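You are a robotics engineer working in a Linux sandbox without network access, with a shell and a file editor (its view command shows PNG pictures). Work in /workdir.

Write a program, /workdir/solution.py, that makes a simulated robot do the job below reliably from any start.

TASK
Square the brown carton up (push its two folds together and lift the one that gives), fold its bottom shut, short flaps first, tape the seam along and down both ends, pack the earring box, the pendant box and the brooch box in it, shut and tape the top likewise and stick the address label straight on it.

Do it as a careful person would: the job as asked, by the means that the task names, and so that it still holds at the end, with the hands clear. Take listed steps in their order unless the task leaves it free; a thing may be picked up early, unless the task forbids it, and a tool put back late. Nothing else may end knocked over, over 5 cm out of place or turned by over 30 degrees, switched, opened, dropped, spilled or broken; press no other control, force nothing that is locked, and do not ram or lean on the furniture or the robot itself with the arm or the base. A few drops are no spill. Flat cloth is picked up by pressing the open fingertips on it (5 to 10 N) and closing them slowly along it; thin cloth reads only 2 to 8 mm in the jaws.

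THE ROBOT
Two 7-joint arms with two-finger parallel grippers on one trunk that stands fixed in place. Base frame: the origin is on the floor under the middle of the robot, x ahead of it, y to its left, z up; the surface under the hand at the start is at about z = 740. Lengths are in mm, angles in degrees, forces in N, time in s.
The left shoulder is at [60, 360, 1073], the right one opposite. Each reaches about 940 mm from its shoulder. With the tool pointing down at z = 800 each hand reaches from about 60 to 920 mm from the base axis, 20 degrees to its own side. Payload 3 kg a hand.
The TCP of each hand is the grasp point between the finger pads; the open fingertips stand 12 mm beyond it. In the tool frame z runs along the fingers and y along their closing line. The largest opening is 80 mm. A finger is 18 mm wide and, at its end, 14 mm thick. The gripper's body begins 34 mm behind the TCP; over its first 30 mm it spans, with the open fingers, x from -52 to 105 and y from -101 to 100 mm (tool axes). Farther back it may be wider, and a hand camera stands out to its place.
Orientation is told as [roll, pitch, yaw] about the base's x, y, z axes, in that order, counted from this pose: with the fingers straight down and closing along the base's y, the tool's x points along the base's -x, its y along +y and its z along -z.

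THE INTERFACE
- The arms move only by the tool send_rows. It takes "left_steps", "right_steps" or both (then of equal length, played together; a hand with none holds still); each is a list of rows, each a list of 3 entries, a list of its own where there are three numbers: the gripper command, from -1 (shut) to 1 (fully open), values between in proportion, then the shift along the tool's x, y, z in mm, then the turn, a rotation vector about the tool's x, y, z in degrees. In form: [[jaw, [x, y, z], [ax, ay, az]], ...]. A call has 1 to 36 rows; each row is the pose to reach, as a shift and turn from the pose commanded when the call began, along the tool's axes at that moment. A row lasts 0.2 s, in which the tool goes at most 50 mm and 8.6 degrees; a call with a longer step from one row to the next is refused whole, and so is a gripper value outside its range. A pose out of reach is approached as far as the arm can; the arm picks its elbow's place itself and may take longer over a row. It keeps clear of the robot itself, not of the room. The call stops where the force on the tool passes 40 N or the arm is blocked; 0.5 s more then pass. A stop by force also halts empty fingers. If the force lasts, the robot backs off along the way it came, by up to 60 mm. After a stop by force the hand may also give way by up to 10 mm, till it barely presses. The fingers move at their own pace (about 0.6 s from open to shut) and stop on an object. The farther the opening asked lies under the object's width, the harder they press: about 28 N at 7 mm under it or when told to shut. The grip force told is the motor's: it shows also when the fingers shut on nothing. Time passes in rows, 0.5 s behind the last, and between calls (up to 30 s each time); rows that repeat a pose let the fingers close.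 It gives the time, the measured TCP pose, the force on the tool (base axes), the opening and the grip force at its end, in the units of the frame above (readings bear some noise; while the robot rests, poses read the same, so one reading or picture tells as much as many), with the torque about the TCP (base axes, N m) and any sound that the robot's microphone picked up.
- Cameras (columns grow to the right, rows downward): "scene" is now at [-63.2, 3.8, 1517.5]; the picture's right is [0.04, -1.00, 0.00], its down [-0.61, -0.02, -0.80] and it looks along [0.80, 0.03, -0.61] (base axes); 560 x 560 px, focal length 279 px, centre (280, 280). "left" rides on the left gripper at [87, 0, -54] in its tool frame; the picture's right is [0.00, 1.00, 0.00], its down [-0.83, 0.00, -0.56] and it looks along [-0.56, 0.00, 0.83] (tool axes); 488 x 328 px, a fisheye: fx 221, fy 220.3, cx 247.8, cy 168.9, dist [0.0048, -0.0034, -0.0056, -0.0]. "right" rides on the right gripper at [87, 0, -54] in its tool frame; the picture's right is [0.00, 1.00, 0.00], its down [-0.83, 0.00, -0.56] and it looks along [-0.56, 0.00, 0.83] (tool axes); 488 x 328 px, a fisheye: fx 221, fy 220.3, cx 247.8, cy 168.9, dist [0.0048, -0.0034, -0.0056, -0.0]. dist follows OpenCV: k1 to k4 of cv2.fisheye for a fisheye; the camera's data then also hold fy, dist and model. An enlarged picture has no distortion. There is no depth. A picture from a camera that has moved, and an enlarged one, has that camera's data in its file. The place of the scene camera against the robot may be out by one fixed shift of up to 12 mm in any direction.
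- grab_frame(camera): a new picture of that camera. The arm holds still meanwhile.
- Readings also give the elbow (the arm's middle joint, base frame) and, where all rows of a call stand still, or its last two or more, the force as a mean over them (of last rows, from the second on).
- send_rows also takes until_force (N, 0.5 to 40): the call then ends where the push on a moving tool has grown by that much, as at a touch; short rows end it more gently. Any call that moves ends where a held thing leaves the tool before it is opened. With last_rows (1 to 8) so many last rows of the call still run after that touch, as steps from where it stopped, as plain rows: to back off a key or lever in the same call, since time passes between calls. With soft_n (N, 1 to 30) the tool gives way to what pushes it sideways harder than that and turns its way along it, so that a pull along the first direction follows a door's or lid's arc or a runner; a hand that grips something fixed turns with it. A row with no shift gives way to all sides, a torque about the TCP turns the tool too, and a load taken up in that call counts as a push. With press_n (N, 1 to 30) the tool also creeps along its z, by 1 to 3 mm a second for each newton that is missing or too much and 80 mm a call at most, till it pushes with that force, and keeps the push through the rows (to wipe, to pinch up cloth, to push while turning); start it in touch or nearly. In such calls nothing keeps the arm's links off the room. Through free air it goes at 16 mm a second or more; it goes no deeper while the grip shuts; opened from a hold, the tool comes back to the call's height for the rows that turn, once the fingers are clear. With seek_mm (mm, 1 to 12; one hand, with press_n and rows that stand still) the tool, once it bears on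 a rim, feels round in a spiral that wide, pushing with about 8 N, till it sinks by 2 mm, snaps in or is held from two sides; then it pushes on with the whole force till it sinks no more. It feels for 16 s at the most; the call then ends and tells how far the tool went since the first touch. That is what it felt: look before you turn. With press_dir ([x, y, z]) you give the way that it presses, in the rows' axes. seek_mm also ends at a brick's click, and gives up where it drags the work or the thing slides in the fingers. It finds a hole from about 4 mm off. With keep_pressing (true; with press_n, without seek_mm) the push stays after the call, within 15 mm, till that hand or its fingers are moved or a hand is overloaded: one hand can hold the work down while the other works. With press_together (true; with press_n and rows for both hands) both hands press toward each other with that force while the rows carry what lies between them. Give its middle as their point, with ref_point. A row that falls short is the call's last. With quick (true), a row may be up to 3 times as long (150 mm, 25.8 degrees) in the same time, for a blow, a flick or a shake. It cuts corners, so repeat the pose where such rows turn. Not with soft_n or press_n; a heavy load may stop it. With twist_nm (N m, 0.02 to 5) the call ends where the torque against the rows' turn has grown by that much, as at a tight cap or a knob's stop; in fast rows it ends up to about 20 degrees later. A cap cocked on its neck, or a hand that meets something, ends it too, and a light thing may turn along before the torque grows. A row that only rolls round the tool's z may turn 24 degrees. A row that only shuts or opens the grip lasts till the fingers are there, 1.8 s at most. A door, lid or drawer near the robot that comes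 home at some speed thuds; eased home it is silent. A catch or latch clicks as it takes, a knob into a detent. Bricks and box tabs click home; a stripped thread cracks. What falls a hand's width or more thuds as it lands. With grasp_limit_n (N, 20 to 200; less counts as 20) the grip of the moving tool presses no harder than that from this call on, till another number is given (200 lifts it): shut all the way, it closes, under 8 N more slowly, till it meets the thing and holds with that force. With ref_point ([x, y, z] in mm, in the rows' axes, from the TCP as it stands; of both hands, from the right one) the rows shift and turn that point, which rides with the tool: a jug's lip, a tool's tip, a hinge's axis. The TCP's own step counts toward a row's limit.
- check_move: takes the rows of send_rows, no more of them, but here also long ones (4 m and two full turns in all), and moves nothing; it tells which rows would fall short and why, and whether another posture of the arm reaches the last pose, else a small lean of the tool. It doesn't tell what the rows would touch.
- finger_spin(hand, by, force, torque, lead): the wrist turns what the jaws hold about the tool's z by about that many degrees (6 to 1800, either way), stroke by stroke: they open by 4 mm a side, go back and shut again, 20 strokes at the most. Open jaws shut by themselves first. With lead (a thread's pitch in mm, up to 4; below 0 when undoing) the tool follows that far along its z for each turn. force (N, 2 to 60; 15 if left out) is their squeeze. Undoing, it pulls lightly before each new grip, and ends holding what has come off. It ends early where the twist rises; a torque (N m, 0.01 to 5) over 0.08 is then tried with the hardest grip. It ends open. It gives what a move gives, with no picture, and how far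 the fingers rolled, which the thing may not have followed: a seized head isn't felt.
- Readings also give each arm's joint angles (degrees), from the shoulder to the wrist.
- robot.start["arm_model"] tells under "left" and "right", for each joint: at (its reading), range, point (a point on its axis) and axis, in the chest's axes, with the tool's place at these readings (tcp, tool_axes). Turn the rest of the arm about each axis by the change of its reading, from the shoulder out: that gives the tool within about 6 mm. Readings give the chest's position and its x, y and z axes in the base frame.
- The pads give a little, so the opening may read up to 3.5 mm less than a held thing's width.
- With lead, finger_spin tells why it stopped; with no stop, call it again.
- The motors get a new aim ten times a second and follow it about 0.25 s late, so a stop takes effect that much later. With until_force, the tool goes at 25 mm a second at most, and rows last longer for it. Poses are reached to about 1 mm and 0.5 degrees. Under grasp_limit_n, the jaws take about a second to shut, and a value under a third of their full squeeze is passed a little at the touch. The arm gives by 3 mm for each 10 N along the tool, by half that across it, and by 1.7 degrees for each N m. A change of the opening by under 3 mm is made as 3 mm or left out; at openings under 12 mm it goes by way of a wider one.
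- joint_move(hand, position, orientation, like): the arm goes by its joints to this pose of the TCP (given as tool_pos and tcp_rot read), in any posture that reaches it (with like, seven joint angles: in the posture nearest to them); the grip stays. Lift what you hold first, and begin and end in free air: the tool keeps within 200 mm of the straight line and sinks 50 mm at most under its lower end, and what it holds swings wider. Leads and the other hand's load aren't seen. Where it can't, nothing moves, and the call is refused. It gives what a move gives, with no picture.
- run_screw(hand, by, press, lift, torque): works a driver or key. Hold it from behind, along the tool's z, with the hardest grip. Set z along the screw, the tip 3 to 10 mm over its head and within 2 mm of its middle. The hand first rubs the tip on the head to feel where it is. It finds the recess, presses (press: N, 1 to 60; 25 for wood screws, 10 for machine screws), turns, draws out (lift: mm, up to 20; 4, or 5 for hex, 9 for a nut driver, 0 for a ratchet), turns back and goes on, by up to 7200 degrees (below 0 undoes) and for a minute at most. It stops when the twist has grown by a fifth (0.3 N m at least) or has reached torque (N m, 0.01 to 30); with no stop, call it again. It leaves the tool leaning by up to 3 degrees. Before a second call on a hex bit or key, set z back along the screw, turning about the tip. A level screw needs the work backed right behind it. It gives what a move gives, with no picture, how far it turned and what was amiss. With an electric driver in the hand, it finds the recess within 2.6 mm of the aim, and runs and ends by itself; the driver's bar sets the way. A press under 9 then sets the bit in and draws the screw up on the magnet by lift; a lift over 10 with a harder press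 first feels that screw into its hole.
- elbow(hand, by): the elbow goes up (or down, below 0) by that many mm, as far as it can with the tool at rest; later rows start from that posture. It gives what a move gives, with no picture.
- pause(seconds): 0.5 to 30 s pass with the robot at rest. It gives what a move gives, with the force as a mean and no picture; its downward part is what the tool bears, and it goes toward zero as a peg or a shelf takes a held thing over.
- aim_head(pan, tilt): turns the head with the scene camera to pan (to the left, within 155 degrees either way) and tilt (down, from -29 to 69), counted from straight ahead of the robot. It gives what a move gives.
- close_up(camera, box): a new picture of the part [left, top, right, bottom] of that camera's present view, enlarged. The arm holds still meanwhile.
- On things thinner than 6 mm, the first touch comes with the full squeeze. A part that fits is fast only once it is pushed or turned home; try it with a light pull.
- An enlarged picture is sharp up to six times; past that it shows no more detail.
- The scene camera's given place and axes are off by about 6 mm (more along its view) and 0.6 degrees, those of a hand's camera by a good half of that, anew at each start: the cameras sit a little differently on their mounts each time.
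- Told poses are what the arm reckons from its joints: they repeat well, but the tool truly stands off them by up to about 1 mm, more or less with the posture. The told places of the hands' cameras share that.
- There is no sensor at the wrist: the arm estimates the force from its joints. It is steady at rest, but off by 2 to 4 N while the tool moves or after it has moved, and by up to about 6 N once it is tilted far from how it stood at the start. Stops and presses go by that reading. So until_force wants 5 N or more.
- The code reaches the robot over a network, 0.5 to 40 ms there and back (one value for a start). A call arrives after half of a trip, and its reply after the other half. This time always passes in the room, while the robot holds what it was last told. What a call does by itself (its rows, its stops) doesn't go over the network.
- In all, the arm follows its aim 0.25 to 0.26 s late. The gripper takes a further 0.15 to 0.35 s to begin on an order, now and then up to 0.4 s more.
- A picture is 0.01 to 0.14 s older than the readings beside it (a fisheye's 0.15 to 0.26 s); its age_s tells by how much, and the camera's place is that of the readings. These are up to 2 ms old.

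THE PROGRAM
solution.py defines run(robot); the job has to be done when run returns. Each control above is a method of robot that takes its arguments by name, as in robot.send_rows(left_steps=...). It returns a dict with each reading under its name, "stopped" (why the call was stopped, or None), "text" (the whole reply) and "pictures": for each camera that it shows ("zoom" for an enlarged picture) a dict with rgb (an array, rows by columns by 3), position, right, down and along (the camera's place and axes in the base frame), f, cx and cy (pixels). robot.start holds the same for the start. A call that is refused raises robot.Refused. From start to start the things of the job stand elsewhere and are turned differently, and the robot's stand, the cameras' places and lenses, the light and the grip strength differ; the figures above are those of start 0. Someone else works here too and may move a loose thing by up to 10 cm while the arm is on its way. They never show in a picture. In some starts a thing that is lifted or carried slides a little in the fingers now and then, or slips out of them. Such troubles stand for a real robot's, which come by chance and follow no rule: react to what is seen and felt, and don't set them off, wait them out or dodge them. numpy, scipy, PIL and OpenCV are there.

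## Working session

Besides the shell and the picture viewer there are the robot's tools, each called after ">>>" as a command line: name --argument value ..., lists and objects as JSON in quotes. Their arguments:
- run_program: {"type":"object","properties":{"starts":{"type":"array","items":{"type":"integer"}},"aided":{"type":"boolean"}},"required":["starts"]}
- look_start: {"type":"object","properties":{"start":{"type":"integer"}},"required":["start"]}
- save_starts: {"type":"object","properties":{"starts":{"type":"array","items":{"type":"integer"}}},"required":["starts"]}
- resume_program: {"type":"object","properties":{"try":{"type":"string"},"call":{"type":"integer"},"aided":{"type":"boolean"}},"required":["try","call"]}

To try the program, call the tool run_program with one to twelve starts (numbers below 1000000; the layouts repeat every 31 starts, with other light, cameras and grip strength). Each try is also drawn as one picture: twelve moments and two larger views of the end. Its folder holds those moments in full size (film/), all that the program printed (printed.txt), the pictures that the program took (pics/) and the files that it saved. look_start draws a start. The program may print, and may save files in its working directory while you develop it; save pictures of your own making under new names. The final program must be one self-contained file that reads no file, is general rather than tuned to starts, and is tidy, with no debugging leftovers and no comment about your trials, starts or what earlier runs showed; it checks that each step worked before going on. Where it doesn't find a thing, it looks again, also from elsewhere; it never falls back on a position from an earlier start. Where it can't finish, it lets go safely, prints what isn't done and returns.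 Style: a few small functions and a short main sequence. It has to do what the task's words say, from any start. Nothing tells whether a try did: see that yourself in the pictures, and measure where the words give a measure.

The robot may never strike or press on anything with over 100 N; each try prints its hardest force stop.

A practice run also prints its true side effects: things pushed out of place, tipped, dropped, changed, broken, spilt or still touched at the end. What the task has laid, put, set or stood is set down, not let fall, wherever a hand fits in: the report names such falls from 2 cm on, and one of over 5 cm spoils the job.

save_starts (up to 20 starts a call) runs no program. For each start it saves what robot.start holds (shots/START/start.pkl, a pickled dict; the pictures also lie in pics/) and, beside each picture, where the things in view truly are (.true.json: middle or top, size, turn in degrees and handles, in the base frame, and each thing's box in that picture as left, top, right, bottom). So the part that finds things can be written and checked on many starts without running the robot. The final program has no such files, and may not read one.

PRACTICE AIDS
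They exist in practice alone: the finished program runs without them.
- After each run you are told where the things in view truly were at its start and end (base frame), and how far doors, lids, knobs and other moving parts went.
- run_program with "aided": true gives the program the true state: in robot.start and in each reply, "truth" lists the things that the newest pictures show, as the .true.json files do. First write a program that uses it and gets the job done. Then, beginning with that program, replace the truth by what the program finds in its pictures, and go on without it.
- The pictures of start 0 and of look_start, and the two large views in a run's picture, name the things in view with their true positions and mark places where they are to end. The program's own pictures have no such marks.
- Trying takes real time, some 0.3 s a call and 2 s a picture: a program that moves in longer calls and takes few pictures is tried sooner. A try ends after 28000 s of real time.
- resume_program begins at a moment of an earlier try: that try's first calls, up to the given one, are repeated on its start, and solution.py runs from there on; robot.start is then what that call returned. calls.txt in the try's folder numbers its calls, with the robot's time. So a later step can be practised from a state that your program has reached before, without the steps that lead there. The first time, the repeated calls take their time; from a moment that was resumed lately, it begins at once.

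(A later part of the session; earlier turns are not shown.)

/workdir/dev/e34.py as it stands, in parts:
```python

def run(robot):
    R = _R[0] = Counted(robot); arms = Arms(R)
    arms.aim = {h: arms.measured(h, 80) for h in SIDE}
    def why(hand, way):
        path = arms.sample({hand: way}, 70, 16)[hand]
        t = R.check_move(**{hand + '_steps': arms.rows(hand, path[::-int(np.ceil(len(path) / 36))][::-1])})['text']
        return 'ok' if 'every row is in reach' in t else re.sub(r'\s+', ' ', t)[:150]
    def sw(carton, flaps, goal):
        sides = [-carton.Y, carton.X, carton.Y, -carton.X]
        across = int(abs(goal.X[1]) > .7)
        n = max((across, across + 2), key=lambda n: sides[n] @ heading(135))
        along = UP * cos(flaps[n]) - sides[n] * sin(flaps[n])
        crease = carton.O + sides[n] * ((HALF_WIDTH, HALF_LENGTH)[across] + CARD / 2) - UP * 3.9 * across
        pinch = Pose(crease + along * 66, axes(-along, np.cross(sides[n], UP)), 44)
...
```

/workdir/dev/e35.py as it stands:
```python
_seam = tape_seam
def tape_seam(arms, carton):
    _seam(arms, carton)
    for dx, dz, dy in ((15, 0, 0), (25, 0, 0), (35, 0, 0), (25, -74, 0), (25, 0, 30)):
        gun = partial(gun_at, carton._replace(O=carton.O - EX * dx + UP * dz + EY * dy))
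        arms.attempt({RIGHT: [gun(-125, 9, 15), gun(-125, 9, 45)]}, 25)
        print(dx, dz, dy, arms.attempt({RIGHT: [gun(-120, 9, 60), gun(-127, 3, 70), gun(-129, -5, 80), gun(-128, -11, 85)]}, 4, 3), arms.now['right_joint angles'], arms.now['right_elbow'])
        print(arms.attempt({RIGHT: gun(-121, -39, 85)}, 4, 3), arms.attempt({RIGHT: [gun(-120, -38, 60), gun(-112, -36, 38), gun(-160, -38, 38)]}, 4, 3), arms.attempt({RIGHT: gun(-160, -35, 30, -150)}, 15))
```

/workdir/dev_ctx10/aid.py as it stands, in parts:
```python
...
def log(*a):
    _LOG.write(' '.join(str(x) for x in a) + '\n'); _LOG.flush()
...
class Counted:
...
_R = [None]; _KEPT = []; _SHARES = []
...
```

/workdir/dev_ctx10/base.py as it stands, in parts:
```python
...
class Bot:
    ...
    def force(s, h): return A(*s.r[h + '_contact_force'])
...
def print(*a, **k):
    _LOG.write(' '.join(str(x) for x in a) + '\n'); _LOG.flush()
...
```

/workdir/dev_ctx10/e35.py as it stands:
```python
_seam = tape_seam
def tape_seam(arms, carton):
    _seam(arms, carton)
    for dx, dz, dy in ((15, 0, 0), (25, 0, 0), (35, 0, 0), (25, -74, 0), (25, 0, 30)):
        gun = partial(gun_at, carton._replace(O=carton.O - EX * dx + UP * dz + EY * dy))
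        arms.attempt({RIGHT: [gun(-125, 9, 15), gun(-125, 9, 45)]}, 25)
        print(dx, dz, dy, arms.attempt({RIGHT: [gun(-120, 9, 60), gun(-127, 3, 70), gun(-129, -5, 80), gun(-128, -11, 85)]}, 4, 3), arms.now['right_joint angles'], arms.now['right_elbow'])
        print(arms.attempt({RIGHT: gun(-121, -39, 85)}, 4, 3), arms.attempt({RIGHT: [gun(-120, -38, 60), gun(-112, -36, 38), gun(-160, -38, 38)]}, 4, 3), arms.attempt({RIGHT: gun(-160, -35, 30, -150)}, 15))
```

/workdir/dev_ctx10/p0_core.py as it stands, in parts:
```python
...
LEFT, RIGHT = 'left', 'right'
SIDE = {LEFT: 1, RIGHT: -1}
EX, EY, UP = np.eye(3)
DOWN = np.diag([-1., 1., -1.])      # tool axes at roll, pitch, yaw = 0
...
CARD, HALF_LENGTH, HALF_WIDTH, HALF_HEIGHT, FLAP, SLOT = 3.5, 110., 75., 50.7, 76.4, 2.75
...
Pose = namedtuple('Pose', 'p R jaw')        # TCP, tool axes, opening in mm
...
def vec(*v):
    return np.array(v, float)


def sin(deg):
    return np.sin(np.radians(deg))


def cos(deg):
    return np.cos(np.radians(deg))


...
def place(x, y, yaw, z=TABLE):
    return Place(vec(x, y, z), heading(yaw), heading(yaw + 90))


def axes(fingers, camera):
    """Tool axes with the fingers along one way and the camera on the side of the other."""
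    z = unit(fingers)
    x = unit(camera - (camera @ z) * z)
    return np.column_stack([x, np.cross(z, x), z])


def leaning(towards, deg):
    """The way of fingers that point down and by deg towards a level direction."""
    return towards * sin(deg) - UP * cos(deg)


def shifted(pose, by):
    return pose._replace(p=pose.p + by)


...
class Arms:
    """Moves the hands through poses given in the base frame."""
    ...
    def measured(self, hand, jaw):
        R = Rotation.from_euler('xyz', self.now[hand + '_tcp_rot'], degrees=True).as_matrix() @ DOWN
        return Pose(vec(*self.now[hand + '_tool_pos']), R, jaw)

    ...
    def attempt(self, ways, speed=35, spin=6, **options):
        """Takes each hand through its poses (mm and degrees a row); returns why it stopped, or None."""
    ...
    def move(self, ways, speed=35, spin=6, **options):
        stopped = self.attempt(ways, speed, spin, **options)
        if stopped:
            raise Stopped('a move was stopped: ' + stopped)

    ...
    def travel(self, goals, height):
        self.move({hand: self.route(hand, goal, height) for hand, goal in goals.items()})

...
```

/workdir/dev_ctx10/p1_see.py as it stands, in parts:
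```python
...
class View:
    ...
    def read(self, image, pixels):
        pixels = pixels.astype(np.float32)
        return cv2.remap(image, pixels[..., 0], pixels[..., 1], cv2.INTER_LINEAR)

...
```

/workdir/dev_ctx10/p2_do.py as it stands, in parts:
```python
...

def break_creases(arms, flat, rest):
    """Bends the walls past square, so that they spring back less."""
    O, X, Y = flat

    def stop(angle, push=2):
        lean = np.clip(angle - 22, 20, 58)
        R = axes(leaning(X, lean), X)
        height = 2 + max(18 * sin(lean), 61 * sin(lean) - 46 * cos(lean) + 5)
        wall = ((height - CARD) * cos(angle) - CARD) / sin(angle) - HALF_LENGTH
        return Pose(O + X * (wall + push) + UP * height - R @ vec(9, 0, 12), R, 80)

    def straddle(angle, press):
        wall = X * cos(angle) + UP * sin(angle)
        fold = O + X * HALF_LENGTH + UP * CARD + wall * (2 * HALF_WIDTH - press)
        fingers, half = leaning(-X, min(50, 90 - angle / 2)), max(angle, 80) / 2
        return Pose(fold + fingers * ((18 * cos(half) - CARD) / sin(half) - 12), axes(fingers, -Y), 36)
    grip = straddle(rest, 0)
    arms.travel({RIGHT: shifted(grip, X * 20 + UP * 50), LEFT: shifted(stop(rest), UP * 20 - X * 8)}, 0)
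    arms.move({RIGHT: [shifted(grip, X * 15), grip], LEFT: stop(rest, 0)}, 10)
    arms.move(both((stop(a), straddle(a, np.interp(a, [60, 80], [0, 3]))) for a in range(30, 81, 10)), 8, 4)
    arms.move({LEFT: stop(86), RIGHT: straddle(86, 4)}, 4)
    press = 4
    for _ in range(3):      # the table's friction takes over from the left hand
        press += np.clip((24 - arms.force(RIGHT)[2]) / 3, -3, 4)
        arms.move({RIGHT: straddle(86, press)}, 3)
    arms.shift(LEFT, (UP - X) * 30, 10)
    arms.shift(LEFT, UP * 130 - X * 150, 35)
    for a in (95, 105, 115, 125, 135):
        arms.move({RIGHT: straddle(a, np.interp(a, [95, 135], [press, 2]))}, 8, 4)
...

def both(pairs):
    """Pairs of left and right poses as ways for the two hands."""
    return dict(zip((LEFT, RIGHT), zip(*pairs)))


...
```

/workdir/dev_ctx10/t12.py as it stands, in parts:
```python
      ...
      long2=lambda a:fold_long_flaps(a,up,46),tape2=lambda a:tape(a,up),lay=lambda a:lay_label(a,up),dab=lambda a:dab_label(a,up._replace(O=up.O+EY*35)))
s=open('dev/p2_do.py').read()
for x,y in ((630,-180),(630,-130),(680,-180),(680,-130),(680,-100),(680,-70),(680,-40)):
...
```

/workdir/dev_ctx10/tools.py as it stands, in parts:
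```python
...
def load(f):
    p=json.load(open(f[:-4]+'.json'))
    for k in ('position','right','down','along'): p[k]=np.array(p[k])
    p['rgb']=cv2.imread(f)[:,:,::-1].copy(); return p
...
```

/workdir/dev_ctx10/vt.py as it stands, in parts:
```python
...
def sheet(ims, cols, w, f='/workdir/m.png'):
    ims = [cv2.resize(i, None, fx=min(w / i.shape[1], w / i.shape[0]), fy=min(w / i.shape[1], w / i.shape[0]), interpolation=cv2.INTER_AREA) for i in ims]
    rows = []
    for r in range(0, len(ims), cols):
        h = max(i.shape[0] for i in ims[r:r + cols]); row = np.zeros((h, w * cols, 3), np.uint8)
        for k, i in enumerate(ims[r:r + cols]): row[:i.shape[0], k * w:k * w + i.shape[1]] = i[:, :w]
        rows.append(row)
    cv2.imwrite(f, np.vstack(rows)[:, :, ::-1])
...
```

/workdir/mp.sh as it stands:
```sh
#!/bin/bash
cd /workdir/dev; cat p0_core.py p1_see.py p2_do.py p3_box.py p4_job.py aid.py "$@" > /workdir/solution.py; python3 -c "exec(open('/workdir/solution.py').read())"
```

View /workdir/m.png

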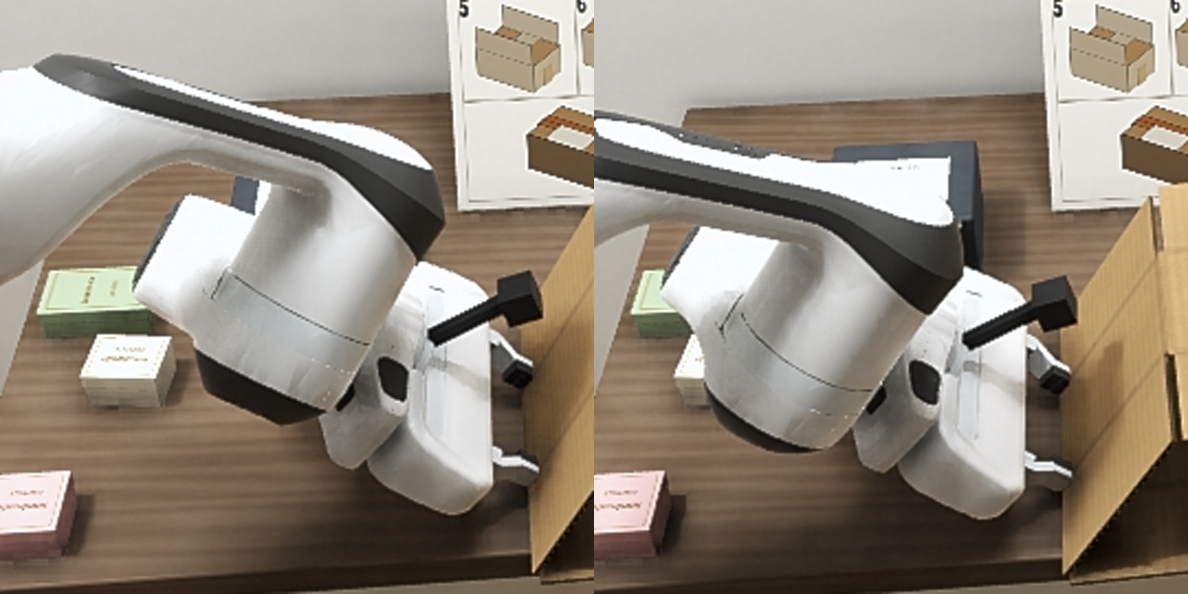

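```bash
cd /workdir && python3 - <<'E'
import re,pickle,numpy as np
V=pickle.load(open('runs/072_start117/views.pkl','rb'))
print([v['told'] for v in V if v['n']==115])
src=open('dev/p2_do.py').read()
f=src[src.index('def break_creases'):src.index('def both')]
f=f[:f.index("    arms.move(both((stop(a), straddle(a, np.interp(a, [60, 80]")]
f+='''    def rep(a):
        log('   a', a, arms.force(LEFT), arms.now['left_ft_torque'], arms.measured(LEFT, 80).p - arms.aim[LEFT].p, arms.force(RIGHT), arms.now['left_joint angles'])
    for a in [30, 40, 50, 60, 64, 67, 70, 72, 74, 76, 78, 80]:
        if arms.attempt(both([(stop(a), straddle(a, np.interp(a, [60, 80], [0, 3])))]), 8, 4): break
        rep(a)
    arms.robot.close_up(camera='scene', box=[240, 200, 360, 320]); arms.robot.grab_frame(camera='left')
'''
p=[v['told'] for v in V if v['n']==115][0][0][1]
f+='''
def run(robot):
    R = _R[0] = Counted(robot); arms = Arms(R)
    arms.aim = {h: Pose(vec(480, SIDE[h] * 500, 1040), DOWN, 80) for h in SIDE}
    break_creases(arms, place(%r, %r, %r), %r)
'''%tuple(map(float,p))
open('dev/e35.py','w').write('\n'+f)
E
./mp.sh e35.py
```

```text
[[('lying', array([ 631.6833102 , -150.27193227,  -91.02167509,   24.99944342]), '0.80', None)]]
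```

>>> resume_program --try "072_start117" --call 115 --aided true

```text
start 117: the program ran to its end; ended at 210 s after 17 calls; force stops 0; side effects: carton right is still touched; carton back is still touched; carton left is still touched; carton left bottom is still touched; carton left top is still touched; picture: runs/074_start117/film.png
truly, at the start (base frame, mm): brown carton middle [705.0, -98.0, 742.0], turned -88.0 degrees; earring box middle [574.0, 87.0, 755.0], turned -161.0 degrees; brown carton inside top [661.0, -99.0, 818.0], turned -88.0 degrees; pendant box middle [704.0, 83.0, 754.0], turned 175.0 degrees; brooch box middle [719.0, 265.0, 756.0], turned 83.0 degrees; address label middle [840.0, 135.0, 815.0], turned -90.0 degrees; brown carton back bottom flap middle [621.0, -250.0, 751.0], turned to 0.0 degrees (shut 90.0, open 0.0); brown carton back wall middle [710.0, -247.0, 751.0], turned to 178.0 degrees (shut 90.0, open 0.0); brown carton front bottom flap middle [616.0, -100.0, 742.0], turned to 0.0 degrees (shut 90.0, open 0.0); brown carton left bottom flap middle [619.0, -65.0, 748.0], turned to 0.0 degrees (shut 90.0, open 0.0); brown carton back top flap middle [798.0, -245.0, 751.0], turned to 0.0 degrees (shut 90.0, open 0.0); brown carton left wall middle [704.0, -63.0, 748.0], turned to 2.0 degrees (shut 90.0, open 0.0); brown carton front top flap middle [794.0, -95.0, 742.0], turned to 0.0 degrees (shut 90.0, open 0.0); brown carton left top flap middle [789.0, -60.0, 748.0], turned to 0.0 degrees (shut 90.0, open 0.0); red tape gun middle [749.0, -521.0, 769.0], turned 10.0 degrees
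truly, at the end (base frame, mm): brown carton middle [632.0, -148.0, 742.0], turned -91.0 degrees; earring box middle [583.0, 312.0, 755.0], turned 89.0 degrees; pendant box middle [803.0, 301.0, 754.0], turned 0.0 degrees; brooch box middle [719.0, 265.0, 756.0], turned 83.0 degrees; brown carton left wall middle [634.0, -52.0, 819.0], turned to 78.2 degrees (shut 90.0, open 0.0); brown carton right wall middle [629.0, -276.0, 817.0], turned to 78.2 degrees (shut 90.0, open 0.0); brown carton left top flap middle [719.0, -54.0, 819.0], turned to 0.3 degrees (shut 90.0, open 0.0); brown carton left bottom flap middle [549.0, -51.0, 819.0], turned to 0.3 degrees (shut 90.0, open 0.0); brown carton back wall middle [631.0, -180.0, 893.0], turned to 101.8 degrees (shut 90.0, open 0.0); brown carton right top flap middle [714.0, -278.0, 816.0], turned to -0.0 degrees (shut 90.0, open 0.0); brown carton right bottom flap middle [544.0, -274.0, 816.0], turned to -0.0 degrees (shut 90.0, open 0.0); brown carton back top flap middle [720.0, -182.0, 893.0], turned to 0.0 degrees (shut 90.0, open 0.0); brown carton back bottom flap middle [542.0, -178.0, 893.0], turned to 0.0 degrees (shut 90.0, open 0.0); brown carton front top flap middle [721.0, -150.0, 742.0], turned to 0.1 degrees (shut 90.0, open 0.0); brown carton front bottom flap middle [543.0, -147.0, 742.0], turned to 0.1 degrees (shut 90.0, open 0.0); red tape gun middle [749.0, -521.0, 769.0], turned 10.0 degrees
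truly, parts that move: brown carton back bottom flap turns from 90 (shut) to 0 (open) degrees: 0 at the start, 0 to 0 on the way, 0 at the end; brown carton back wall turns from 90 (shut) to 0 (open) degrees: 178 at the start, 101.8 to 178 on the way, 101.8 at the end; brown carton front bottom flap turns from 90 (shut) to 0 (open) degrees: 0 at the start, 0 to 0.1 on the way, 0.1 at the end; brown carton left bottom flap turns from 90 (shut) to 0 (open) degrees: 0 at the start, 0 to 0.3 on the way, 0.3 at the end; brown carton back top flap turns from 90 (shut) to 0 (open) degrees: 0 at the start, 0 to 0 on the way, 0 at the end; brown carton left wall turns from 90 (shut) to 0 (open) degrees: 2 at the start, 2 to 78.2 on the way, 78.2 at the end; brown carton front top flap turns from 90 (shut) to 0 (open) degrees: 0 at the start, 0 to 0.1 on the way, 0.1 at the end; brown carton left top flap turns from 90 (shut) to 0 (open) degrees: 0 at the start, 0 to 0.3 on the way, 0.3 at the end
```

```bash
cd /workdir && sed -e 's/ear:.*STOP/STOP/; s/ear:.*//' runs/074_start117/log.txt | cut -c1-170
```

```text
#1 break_creases:17 lF[-1 0 2]w80 rF[1 2 2]w35 Lw=25 bro:631,-151,742/-91/0 
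#2 break_creases:18 lF[-2 0 3]w80 rF[0 1 1]w35 Lw=23 bro:631,-151,742/-91/0 
#3 break_creases:22 lF[-1 0 2]w80 rF[1 2 1]w35 Lw=24 bro:631,-151,742/-91/0 
   a 30 [-1.2 -0.4  1.9] [0.14, 0.09, -0.06] [-0.2  0.8  0.4] [0.9 2.  1.1] [25.7, 49.2, 8.0, 96.8, 26.1, 26.7, 96.8]
#4 break_creases:22 lF[-2 1 3]w80 rF[0 0 0]w35 Lw=34 bro:631,-152,742/-91/0 
   a 40 [-1.5  0.8  2.6] [0.15, 0.12, -0.12] [-0.2 -0.2  0.6] [-0.3  0.4  0.1] [25.7, 49.2, 8.0, 96.8, 26.1, 26.8, 96.7]
#5 break_creases:22 lF[0 0 2]w80 rF[0 2 0]w35 Lw=40 bro:631,-151,746/-91/2 
   a 50 [ 0.1 -0.2  2.5] [0.26, 0.14, 0.08] [0.5 0.2 0.5] [ 0.5  1.9 -0.1] [17.3, 50.3, 16.7, 98.2, 32.5, 23.6, 86.6]
#6 break_creases:22 lF[-1 2 5]w80 rF[0 -3 2]w36 Lw=46 bro:632,-149,750/-91/4 
   a 60 [-1.1  1.9  4.9] [0.47, 0.08, -0.08] [0.8 1.3 0.7] [ 0.  -2.7  2. ] [6.5, 53.4, 27.7, 99.2, 39.8, 21.3, 73.7]
#7 break_creases:22 lF[0 5 4]w80 rF[0 -4 3]w38 Lw=50 bro:631,-149,749/-91/4 
   a 64 [0.4 4.7 4.2] [0.39, 0.01, -0.16] [0.3 1.8 0.4] [-0.3 -4.1  2.6] [2.3, 55.2, 31.9, 99.4, 42.4, 20.9, 68.7]
#8 break_creases:22 lF[0 7 4]w80 rF[1 -5 3]w38 Lw=53 bro:631,-147,749/-91/4 
   a 67 [-0.5  6.6  3.5] [0.42, 0.02, -0.17] [0.8 2.9 0.1] [ 0.8 -4.7  3.4] [-0.7, 56.5, 34.8, 99.4, 44.0, 21.3, 65.4]
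#9 break_creases:22 lF[-2 9 3]w80 rF[0 -8 4]w39 Lw=56 bro:632,-145,749/-91/4 
   a 70 [-1.5  9.2  2.9] [0.42, -0.04, -0.01] [ 0.8  4.  -0.4] [ 0.3 -7.8  4.2] [-3.6, 57.8, 37.6, 99.7, 45.6, 21.3, 61.8]
#10 break_creases:22 lF[-1 10 4]w80 rF[3 -9 5]w39 Lw=58 bro:632,-144,749/-91/4 
   a 72 [-1.4 10.   4.1] [0.35, 0.16, -0.56] [1.3 4.3 0.4] [ 2.7 -8.8  4.7] [-5.3, 58.5, 39.2, 99.8, 46.4, 21.7, 59.9]
#11 break_creases:22 lF[-1 11 3]w80 rF[1 -9 4]w40 Lw=61 bro:632,-144,748/-91/3 
   a 74 [-1.  10.9  3.3] [0.42, -0.15, -0.13] [ 1.3  4.9 -0.6] [ 0.7 -9.   4.2] [-7.0, 59.6, 40.7, 99.8, 47.4, 22.3, 58.2]
#12 break_creases:22 lF[1 10 6]w80 rF[0 -10  6]w40 Lw=63 bro:631,-142,747/-91/3 
   a 76 [1.1 9.7 6. ] [0.4, 0.11, -0.22] [1.4 5.  1. ] [-0.3 -9.6  5.6] [-8.8, 60.3, 42.4, 100.0, 48.4, 22.6, 56.0]
#14 break_creases:22 lF[-1 8 7]w80 rF[2 -5 8]w37 Lw=75 bro:631,-148,742/-91/0 
   a 78 [-1.  8.  7.] [0.53, 0.18, 0.06] [0.8 3.2 0.9] [ 1.7 -4.8  8.2] [-10.2, 61.5, 43.9, 99.8, 49.2, 23.2, 54.2]
#15 break_creases:22 lF[0 6 3]w80 rF[2 -5 10]w37 Lw=78 bro:632,-148,742/-91/0 
   a 80 [0.3 6.  2.6] [0.67, -0.15, -0.21] [1.5 3.  0.1] [ 1.9 -4.9  9.6] [-11.5, 62.4, 44.9, 99.7, 49.7, 23.9, 52.7]
```

```bash
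cd /workdir && python3 - <<'E'
src=open('dev/p2_do.py').read()
old=src[src.index("    def straddle(angle, press):"):src.index("    arms.move({LEFT: stop(86), RIGHT: straddle(86, 4)}, 4)")]
new='''    def straddle(angle, press):
        """One fingertip lies on the top wall and the other on the right wall, with the fold between them."""
        wall, lean, seat = X * cos(angle) + UP * sin(angle), min(50, 90 - angle / 2), max(angle, 45)
        fold = O + X * HALF_LENGTH + UP * CARD + wall * (2 * HALF_WIDTH - press)
        lower = fold + UP * (CARD - 36 * sin(lean)) + X * (CARD + (CARD - 36 * sin(lean)) * cos(seat)) / sin(seat)
        fingers = leaning(-X, lean)
        return Pose(lower + (UP * sin(lean) - X * cos(lean)) * 18 - fingers * 12, axes(fingers, -Y), 36)
    grip = straddle(rest, 0)
    arms.travel({RIGHT: shifted(grip, X * 38 + UP * 50), LEFT: shifted(stop(rest), UP * 20 - X * 8)}, 0)
    arms.move({RIGHT: [shifted(grip, X * 33), grip], LEFT: stop(rest, 0)}, 10)
    arms.move(both((stop(a), straddle(a, np.interp(a, [30, 80], [1, 3]))) for a in range(30, 81, 10)), 8, 4)
'''
src=src.replace(old,new); open('dev/p2_do.py','w').write(src)
f=src[src.index('def break_creases'):src.index('def both')]
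f=f[:f.index("    arms.move(both((stop(a), straddle(a, np.interp")]
f+='''    def rep(a):
        log('   a', a, arms.force(LEFT), arms.measured(LEFT, 80).p - arms.aim[LEFT].p, arms.force(RIGHT))
    for a in [30, 40, 50, 60, 65, 70, 75, 80]:
        if arms.attempt(both([(stop(a), straddle(a, np.interp(a, [30, 80], [1, 3])))]), 8, 4): break
'''
e=open('dev/e35.py').read()
open('dev/e35.py','w').write('\n'+f+e[e.index('\ndef run'):])
E
./mp.sh e35.py
```

```text
(no output)
```

>>> resume_program --try "072_start117" --call 115 --aided true

```text
start 117: the program ran to its end; ended at 205 s after 9 calls; force stops 1, the hardest at 40 N; side effects: carton right is still touched; carton back is still touched; carton left is still touched; carton left bottom is still touched; carton left top is still touched; picture: runs/075_start117/film.png
truly, at the start (base frame, mm): brown carton middle [705.0, -98.0, 742.0], turned -88.0 degrees; earring box middle [574.0, 87.0, 755.0], turned -161.0 degrees; brown carton inside top [661.0, -99.0, 818.0], turned -88.0 degrees; pendant box middle [704.0, 83.0, 754.0], turned 175.0 degrees; brooch box middle [719.0, 265.0, 756.0], turned 83.0 degrees; address label middle [840.0, 135.0, 815.0], turned -90.0 degrees; brown carton back bottom flap middle [621.0, -250.0, 751.0], turned to 0.0 degrees (shut 90.0, open 0.0); brown carton back wall middle [710.0, -247.0, 751.0], turned to 178.0 degrees (shut 90.0, open 0.0); brown carton front bottom flap middle [616.0, -100.0, 742.0], turned to 0.0 degrees (shut 90.0, open 0.0); brown carton left bottom flap middle [619.0, -65.0, 748.0], turned to 0.0 degrees (shut 90.0, open 0.0); brown carton back top flap middle [798.0, -245.0, 751.0], turned to 0.0 degrees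 (shut 90.0, open 0.0); brown carton left wall middle [704.0, -63.0, 748.0], turned to 2.0 degrees (shut 90.0, open 0.0); brown carton front top flap middle [794.0, -95.0, 742.0], turned to 0.0 degrees (shut 90.0, open 0.0); brown carton left top flap middle [789.0, -60.0, 748.0], turned to 0.0 degrees (shut 90.0, open 0.0); red tape gun middle [749.0, -521.0, 769.0], turned 10.0 degrees
truly, at the end (base frame, mm): brown carton middle [633.0, -131.0, 755.0], turned -91.0 degrees; earring box middle [583.0, 312.0, 755.0], turned 89.0 degrees; brown carton inside top [588.0, -121.0, 831.0], turned -91.0 degrees; pendant box middle [803.0, 301.0, 754.0], turned 0.0 degrees; brooch box middle [719.0, 265.0, 756.0], turned 83.0 degrees; address label middle [840.0, 135.0, 815.0], turned -90.0 degrees; brown carton left wall middle [634.0, -62.0, 807.0], turned to 49.6 degrees (shut 90.0, open 0.0); brown carton right wall middle [630.0, -283.0, 831.0], turned to 49.6 degrees (shut 90.0, open 0.0); brown carton back wall middle [631.0, -214.0, 884.0], turned to 130.4 degrees (shut 90.0, open 0.0); brown carton left top flap middle [719.0, -64.0, 807.0], turned to 0.4 degrees (shut 90.0, open 0.0); brown carton left bottom flap middle [549.0, -60.0, 807.0], turned to 0.4 degrees (shut 90.0, open 0.0); brown carton right top flap middle [715.0, -285.0, 831.0], turned to -0.0 degrees (shut 90.0, open 0.0); brown carton right bottom flap middle [545.0, -282.0, 831.0], turned to -0.0 degrees (shut 90.0, open 0.0); brown carton back top flap middle [720.0, -215.0, 884.0], turned to 0.0 degrees (shut 90.0, open 0.0); brown carton back bottom flap middle [542.0, -212.0, 884.0], turned to 0.0 degrees (shut 90.0, open 0.0); brown carton front top flap middle [722.0, -133.0, 755.0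], turned to 0.0 degrees (shut 90.0, open 0.0)
truly, parts that move: brown carton back bottom flap turns from 90 (shut) to 0 (open) degrees: 0 at the start, 0 to 0 on the way, 0 at the end; brown carton back wall turns from 90 (shut) to 0 (open) degrees: 178 at the start, 124.3 to 178 on the way, 130.4 at the end; brown carton front bottom flap turns from 90 (shut) to 0 (open) degrees: 0 at the start, 0 to 0.1 on the way, 0.1 at the end; brown carton left bottom flap turns from 90 (shut) to 0 (open) degrees: 0 at the start, 0 to 0.4 on the way, 0.4 at the end; brown carton back top flap turns from 90 (shut) to 0 (open) degrees: 0 at the start, 0 to 0 on the way, 0 at the end; brown carton left wall turns from 90 (shut) to 0 (open) degrees: 2 at the start, 2 to 55.8 on the way, 49.6 at the end; brown carton front top flap turns from 90 (shut) to 0 (open) degrees: 0 at the start, 0 to 0.1 on the way, 0 at the end; brown carton left top flap turns from 90 (shut) to 0 (open) degrees: 0 at the start, 0 to 0.4 on the way, 0.4 at the end
```

```bash
cd /workdir && sed -e 's/ear:.*STOP/STOP/; s/ear:.*//' runs/075_start117/log.txt | cut -c1-170
```

```text
#1 break_creases:19 lF[-1 0 2]w80 rF[1 2 2]w35 Lw=25 bro:631,-151,742/-91/0 
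#2 break_creases:20 lF[-2 0 2]w80 rF[1 3 2]w35 Lw=23 bro:631,-151,742/-91/0 
#3 break_creases:24 lF[-1 0 3]w80 rF[0 1 1]w35 Lw=27 bro:631,-151,742/-91/0 
#4 break_creases:24 lF[-2 1 5]w80 rF[1 -2 1]w36 Lw=37 bro:631,-152,743/-91/1 
#5 break_creases:24 lF[-1 3 5]w80 rF[1 -3 3]w37 Lw=43 bro:631,-150,745/-91/2 
#6 break_creases:24 lF[-1 7 4]w80 rF[0 -7 4]w38 Lw=49 bro:632,-147,748/-91/3 
#7 break_creases:24 lF[-1 8 4]w80 rF[0 -8 4]w40 Lw=52 bro:631,-146,749/-91/4 
#8 break_creases:24 lF[0 10 3]w80 rF[0 -10  6]w40 Lw=55 bro:631,-143,749/-91/4 
#9 break_creases:24 lF[-1 8 5]w80 rF[1 -9 4]w36 Lw=49 bro:633,-131,755/-91/7 STOP stopped in row 2 (left hand): the force on the tool passed its limit at 40 N (the readin
```

```bash
cd /workdir && sed -i 's/both(\[(stop(a), straddle(a, np.interp(a, \[30, 80\], \[1, 3\])))\])/both([(stop(a, np.interp(a, [30, 60], [3, 8])), straddle(a, np.interp(a, [30, 80], [1, 3])))])/' dev/e35.py && grep -n "for a in \[30" -A2 dev/e35.py && ./mp.sh e35.py
```

```text
25:    for a in [30, 40, 50, 60, 65, 70, 75, 80]:
26-        if arms.attempt(both([(stop(a, np.interp(a, [30, 60], [3, 8])), straddle(a, np.interp(a, [30, 80], [1, 3])))]), 8, 4): break
27-
```

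>>> resume_program --try "072_start117" --call 115 --aided true

```text
start 117: the program ran to its end; ended at 204 s after 8 calls; force stops 1, the hardest at 40 N; side effects: carton right is still touched; carton back is still touched; carton left is still touched; carton left bottom is still touched; carton left top is still touched; picture: runs/076_start117/film.png
truly, at the start (base frame, mm): brown carton middle [705.0, -98.0, 742.0], turned -88.0 degrees; earring box middle [574.0, 87.0, 755.0], turned -161.0 degrees; brown carton inside top [661.0, -99.0, 818.0], turned -88.0 degrees; pendant box middle [704.0, 83.0, 754.0], turned 175.0 degrees; brooch box middle [719.0, 265.0, 756.0], turned 83.0 degrees; address label middle [840.0, 135.0, 815.0], turned -90.0 degrees; brown carton back bottom flap middle [621.0, -250.0, 751.0], turned to 0.0 degrees (shut 90.0, open 0.0); brown carton back wall middle [710.0, -247.0, 751.0], turned to 178.0 degrees (shut 90.0, open 0.0); brown carton front bottom flap middle [616.0, -100.0, 742.0], turned to 0.0 degrees (shut 90.0, open 0.0); brown carton left bottom flap middle [619.0, -65.0, 748.0], turned to 0.0 degrees (shut 90.0, open 0.0); brown carton back top flap middle [798.0, -245.0, 751.0], turned to 0.0 degrees (shut 90.0, open 0.0); brown carton left wall middle [704.0, -63.0, 748.0], turned to 2.0 degrees (shut 90.0, open 0.0); brown carton front top flap middle [794.0, -95.0, 742.0], turned to 0.0 degrees (shut 90.0, open 0.0); brown carton left top flap middle [789.0, -60.0, 748.0], turned to 0.0 degrees (shut 90.0, open 0.0); red tape gun middle [749.0, -521.0, 769.0], turned 10.0 degrees
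truly, at the end (base frame, mm): brown carton middle [632.0, -145.0, 751.0], turned -91.0 degrees; earring box middle [583.0, 312.0, 755.0], turned 89.0 degrees; brown carton inside top [588.0, -138.0, 827.0], turned -91.0 degrees; pendant box middle [803.0, 301.0, 754.0], turned 0.0 degrees; brooch box middle [719.0, 265.0, 756.0], turned 83.0 degrees; address label middle [840.0, 135.0, 815.0], turned -90.0 degrees; brown carton right wall middle [629.0, -301.0, 821.0], turned to 48.5 degrees (shut 90.0, open 0.0); brown carton left wall middle [634.0, -78.0, 805.0], turned to 48.5 degrees (shut 90.0, open 0.0); brown carton back wall middle [630.0, -234.0, 875.0], turned to 131.5 degrees (shut 90.0, open 0.0); brown carton right bottom flap middle [544.0, -299.0, 821.0], turned to -0.0 degrees (shut 90.0, open 0.0); brown carton left top flap middle [718.0, -80.0, 805.0], turned to 0.4 degrees (shut 90.0, open 0.0); brown carton left bottom flap middle [549.0, -77.0, 805.0], turned to 0.3 degrees (shut 90.0, open 0.0); brown carton back top flap middle [719.0, -236.0, 875.0], turned to 0.0 degrees (shut 90.0, open 0.0); brown carton back bottom flap middle [542.0, -232.0, 875.0], turned to 0.0 degrees (shut 90.0, open 0.0); brown carton front top flap middle [721.0, -147.0, 751.0], turned to 0.1 degrees (shut 90.0, open 0.0); brown carton front bottom flap middle [543.0, -143.0, 751.0], turned to 0.1 degrees (shut 90.0, open 0.0)
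truly, parts that move: brown carton back bottom flap turns from 90 (shut) to 0 (open) degrees: 0 at the start, 0 to 0 on the way, 0 at the end; brown carton back wall turns from 90 (shut) to 0 (open) degrees: 178 at the start, 125.2 to 178 on the way, 131.5 at the end; brown carton front bottom flap turns from 90 (shut) to 0 (open) degrees: 0 at the start, 0 to 0.1 on the way, 0.1 at the end; brown carton left bottom flap turns from 90 (shut) to 0 (open) degrees: 0 at the start, 0 to 0.3 on the way, 0.3 at the end; brown carton back top flap turns from 90 (shut) to 0 (open) degrees: 0 at the start, 0 to 0 on the way, 0 at the end; brown carton left wall turns from 90 (shut) to 0 (open) degrees: 2 at the start, 2 to 54.8 on the way, 48.5 at the end; brown carton front top flap turns from 90 (shut) to 0 (open) degrees: 0 at the start, 0 to 0.1 on the way, 0.1 at the end; brown carton left top flap turns from 90 (shut) to 0 (open) degrees: 0 at the start, 0 to 0.4 on the way, 0.4 at the end
```

```bash
cd /workdir && sed -e 's/ear:.*STOP/STOP/; s/ear:.*//' runs/076_start117/log.txt | cut -c1-170
```

```text
#1 break_creases:19 lF[-1 0 2]w80 rF[1 2 2]w35 Lw=25 bro:631,-151,742/-91/0 
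#2 break_creases:20 lF[-2 -1 3]w80 rF[1 3 1]w35 Lw=23 bro:631,-151,742/-91/0 
#3 break_creases:24 lF[-1 1 4]w80 rF[0 1 1]w35 Lw=28 bro:631,-153,742/-91/0 
#4 break_creases:24 lF[-1 3 5]w80 rF[0 -1 1]w36 Lw=38 bro:631,-153,742/-91/0 
#5 break_creases:24 lF[-1 7 4]w80 rF[1 -5 4]w38 Lw=45 bro:631,-153,745/-91/2 
#6 break_creases:24 lF[-1 10 7]w80 rF[0 -10  5]w40 Lw=51 bro:632,-152,747/-91/3 
#7 break_creases:24 lF[0 11 3]w80 rF[1 -12  6]w40 Lw=54 bro:632,-151,748/-91/3 
#8 break_creases:24 lF[0 1 7]w80 rF[1 -1 2]w41 Lw=48 bro:632,-145,751/-91/5 STOP stopped in row 2 (left hand): the force on the tool passed its limit at 40 N (the reading
```

```bash
cd /workdir && python3 - <<'E'
src=open('dev/p2_do.py').read()
old=src[src.index("    def straddle(angle, press):"):src.index("    arms.move({LEFT: stop(86), RIGHT: straddle(86, 4)}, 4)")]
new='''    def straddle(angle, press):
        """A fingertip on either side of the fold; they part as it opens, or it would wedge itself in."""
        lean, seat, jaw = min(50, 90 - angle / 2), max(angle, 45), np.interp(angle, [35, 86], [16, 36])
        fold = O + X * HALF_LENGTH + UP * CARD + (X * cos(angle) + UP * sin(angle)) * (2 * HALF_WIDTH - press)
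        lower = fold + UP * (CARD - jaw * sin(lean)) + X * (CARD + (CARD - jaw * sin(lean)) * cos(seat)) / sin(seat)
        fingers = leaning(-X, lean)
        return Pose(lower + (UP * sin(lean) - X * cos(lean)) * jaw / 2 - fingers * 12, axes(fingers, -Y), jaw)
    grip = straddle(rest, 0)
    arms.travel({RIGHT: shifted(grip, X * 25 + UP * 50), LEFT: shifted(stop(rest), UP * 20 - X * 8)}, 0)
    arms.move({RIGHT: [shifted(grip, X * 20), grip], LEFT: stop(rest, 0)}, 10)
    arms.move(both((stop(a, 4), straddle(a, np.interp(a, [30, 80], [1, 3]))) for a in range(30, 81, 10)), 8, 4)
'''
src=src.replace(old,new); open('dev/p2_do.py','w').write(src)
f=src[src.index('def break_creases'):src.index('def both')]
f=f[:f.index("    arms.move(both((stop(a, 4), straddle(a, np.interp")]
f+='''    for a in [30, 40, 50, 60, 65, 70, 75, 80]:
        if arms.attempt(both([(stop(a, 4), straddle(a, np.interp(a, [30, 80], [1, 3])))]), 8, 4): break
'''
e=open('dev/e35.py').read()
open('dev/e35.py','w').write('\n'+f+e[e.index('\ndef run'):])
E
./mp.sh e35.py
```

```text
(no output)
```

>>> resume_program --try "072_start117" --call 115 --aided true

```text
start 117: the program ran to its end; ended at 206 s after 10 calls; force stops 0; side effects: carton right is still touched; carton back is still touched; carton left is still touched; carton left bottom is still touched; carton left top is still touched; picture: runs/077_start117/film.png
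truly, at the start (base frame, mm): brown carton middle [705.0, -98.0, 742.0], turned -88.0 degrees; earring box middle [574.0, 87.0, 755.0], turned -161.0 degrees; brown carton inside top [661.0, -99.0, 818.0], turned -88.0 degrees; pendant box middle [704.0, 83.0, 754.0], turned 175.0 degrees; brooch box middle [719.0, 265.0, 756.0], turned 83.0 degrees; address label middle [840.0, 135.0, 815.0], turned -90.0 degrees; brown carton back bottom flap middle [621.0, -250.0, 751.0], turned to 0.0 degrees (shut 90.0, open 0.0); brown carton back wall middle [710.0, -247.0, 751.0], turned to 178.0 degrees (shut 90.0, open 0.0); brown carton front bottom flap middle [616.0, -100.0, 742.0], turned to 0.0 degrees (shut 90.0, open 0.0); brown carton left bottom flap middle [619.0, -65.0, 748.0], turned to 0.0 degrees (shut 90.0, open 0.0); brown carton back top flap middle [798.0, -245.0, 751.0], turned to 0.0 degrees (shut 90.0, open 0.0); brown carton left wall middle [704.0, -63.0, 748.0], turned to 2.0 degrees (shut 90.0, open 0.0); brown carton front top flap middle [794.0, -95.0, 742.0], turned to 0.0 degrees (shut 90.0, open 0.0); brown carton left top flap middle [789.0, -60.0, 748.0], turned to 0.0 degrees (shut 90.0, open 0.0); red tape gun middle [749.0, -521.0, 769.0], turned 10.0 degrees
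truly, at the end (base frame, mm): brown carton middle [632.0, -153.0, 742.0], turned -91.0 degrees; earring box middle [583.0, 312.0, 755.0], turned 89.0 degrees; brown carton inside top [587.0, -152.0, 818.0], turned -91.0 degrees; pendant box middle [803.0, 301.0, 754.0], turned 0.0 degrees; brooch box middle [719.0, 265.0, 756.0], turned 83.0 degrees; address label middle [840.0, 135.0, 815.0], turned -90.0 degrees; brown carton left wall middle [634.0, -54.0, 818.0], turned to 79.8 degrees (shut 90.0, open 0.0); brown carton right wall middle [630.0, -278.0, 817.0], turned to 79.8 degrees (shut 90.0, open 0.0); brown carton left top flap middle [718.0, -56.0, 818.0], turned to 0.0 degrees (shut 90.0, open 0.0); brown carton left bottom flap middle [549.0, -53.0, 818.0], turned to 0.1 degrees (shut 90.0, open 0.0); brown carton back wall middle [631.0, -179.0, 893.0], turned to 100.3 degrees (shut 90.0, open 0.0); brown carton right bottom flap middle [545.0, -276.0, 817.0], turned to -0.0 degrees (shut 90.0, open 0.0); brown carton right top flap middle [715.0, -279.0, 817.0], turned to -0.0 degrees (shut 90.0, open 0.0); brown carton back bottom flap middle [543.0, -178.0, 893.0], turned to 0.0 degrees (shut 90.0, open 0.0); brown carton back top flap middle [720.0, -181.0, 893.0], turned to 0.0 degrees (shut 90.0, open 0.0); brown carton front top flap middle [721.0, -154.0, 742.0], turned to 0.1 degrees (shut 90.0, open 0.0)
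truly, parts that move: brown carton back bottom flap turns from 90 (shut) to 0 (open) degrees: 0 at the start, 0 to 0 on the way, 0 at the end; brown carton back wall turns from 90 (shut) to 0 (open) degrees: 178 at the start, 100.3 to 178 on the way, 100.3 at the end; brown carton front bottom flap turns from 90 (shut) to 0 (open) degrees: 0 at the start, 0 to 0.1 on the way, 0.1 at the end; brown carton left bottom flap turns from 90 (shut) to 0 (open) degrees: 0 at the start, 0 to 0.1 on the way, 0.1 at the end; brown carton back top flap turns from 90 (shut) to 0 (open) degrees: 0 at the start, 0 to 0 on the way, 0 at the end; brown carton left wall turns from 90 (shut) to 0 (open) degrees: 2 at the start, 2 to 79.8 on the way, 79.8 at the end; brown carton front top flap turns from 90 (shut) to 0 (open) degrees: 0 at the start, 0 to 0.1 on the way, 0.1 at the end; brown carton left top flap turns from 90 (shut) to 0 (open) degrees: 0 at the start, 0 to 0 on the way, 0 at the end
```

```bash
cd /workdir && sed -e 's/ear:.*STOP/STOP/; s/ear:.*//' runs/077_start117/log.txt | cut -c1-170
```

```text
#1 break_creases:19 lF[-1 0 2]w80 rF[1 1 2]w16 Lw=25 bro:631,-151,742/-91/0 
#2 break_creases:20 lF[-1 0 5]w80 rF[0 1 2]w16 Lw=23 bro:631,-149,742/-91/0 
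#3 break_creases:22 lF[-1 2 4]w80 rF[2 0 1]w16 Lw=29 bro:632,-151,742/-91/0 
#4 break_creases:22 lF[0 2 6]w80 rF[4 -3 3]w17 Lw=39 bro:632,-151,742/-91/0 
#5 break_creases:22 lF[1 4 4]w80 rF[0 -5 5]w22 Lw=49 bro:632,-152,742/-91/0 
#6 break_creases:22 lF[0 3 4]w80 rF[0 -4 5]w27 Lw=59 bro:632,-152,742/-91/0 
#7 break_creases:22 lF[-1 5 5]w80 rF[-1 -5 7]w27 Lw=64 bro:632,-152,742/-91/0 
#8 break_creases:22 lF[-1 4 3]w80 rF[-1 -4 6]w31 Lw=69 bro:632,-152,742/-91/0 
#9 break_creases:22 lF[0 5 3]w80 rF[-2 -10 18]w32 Lw=75 bro:632,-153,742/-91/0 
#10 break_creases:22 lF[0 4 4]w80 rF[2 -3 8]w35 Lw=79 bro:632,-153,742/-91/0 
```

```bash
cd /workdir; python3 - <<'E'
exec(open('/workdir/dev/vt.py').read())
V=load('runs/061_start93')
print([(v['n'],v['camera'][0]) for v in V][-12:])
print([ (v['n'],v['truth'].get('red tape gun')) for v in V[-8:]])
ims=[v['picture']['rgb'] for v in V[-8:-2]]
sheet(ims,3,400)
E
```

```text
[(140, 's'), (147, 's'), (150, 'r'), (153, 'r'), (159, 's'), (163, 's'), (171, 's'), (174, 'r'), (177, 'r'), (180, 'r'), (183, 'r'), (184, 's')]
[(159, {'name': 'red tape gun', 'centre': [663.0, -548.0, 1000.0], 'size': [307.0, 125.0, 58.0], 'yaw': 0.0, 'tilt': 0, 'foot_top_z': [970.0, 1030.0], 'handles': [[569.0, -565.0, 1000.0]]}), (163, None), (171, {'name': 'red tape gun', 'centre': [848.0, -526.0, 767.0], 'size': [307.0, 125.0, 58.0], 'yaw': 154.0, 'tilt': 176, 'foot_top_z': [727.0, 808.0], 'handles': [[924.0, -583.0, 761.0]]}), (174, {'name': 'red tape gun', 'centre': [848.0, -526.0, 767.0], 'size': [307.0, 125.0, 58.0], 'yaw': 154.0, 'tilt': 176, 'foot_top_z': [727.0, 808.0], 'handles': [[924.0, -583.0, 761.0]]}), (177, {'name': 'red tape gun', 'centre': [848.0, -526.0, 767.0], 'size': [307.0, 125.0, 58.0], 'yaw': 154.0, 'tilt': 176, 'foot_top_z': [727.0, 808.0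], 'handles': [[924.0, -583.0, 761.0]]}), (180, {'name': 'red tape gun', 'centre': [848.0, -526.0, 767.0], 'size': [307.0, 125.0, 58.0], 'yaw': 154.0, 'tilt': 176, 'foot_top_z': [727.0, 808.0], 'handles': [[924.0, -583.0, 761.0]]}), (183, {'name': 'red tape gun', 'centre': [848.0, -526.0, 767.0], 'size': [307.0, 125.0, 58.0], 'yaw': 154.0, 'tilt': 176, 'foot_top_z': [727.0, 808.0], 'handles': [[924.0, -583.0, 761.0]]}), (184, {'name': 'red tape gun', 'centre': [848.0, -526.0, 767.0], 'size': [307.0, 125.0, 58.0], 'yaw': 154.0, 'tilt': 176, 'foot_top_z': [727.0, 808.0], 'handles': [[924.0, -583.0, 761.0]]})]
```

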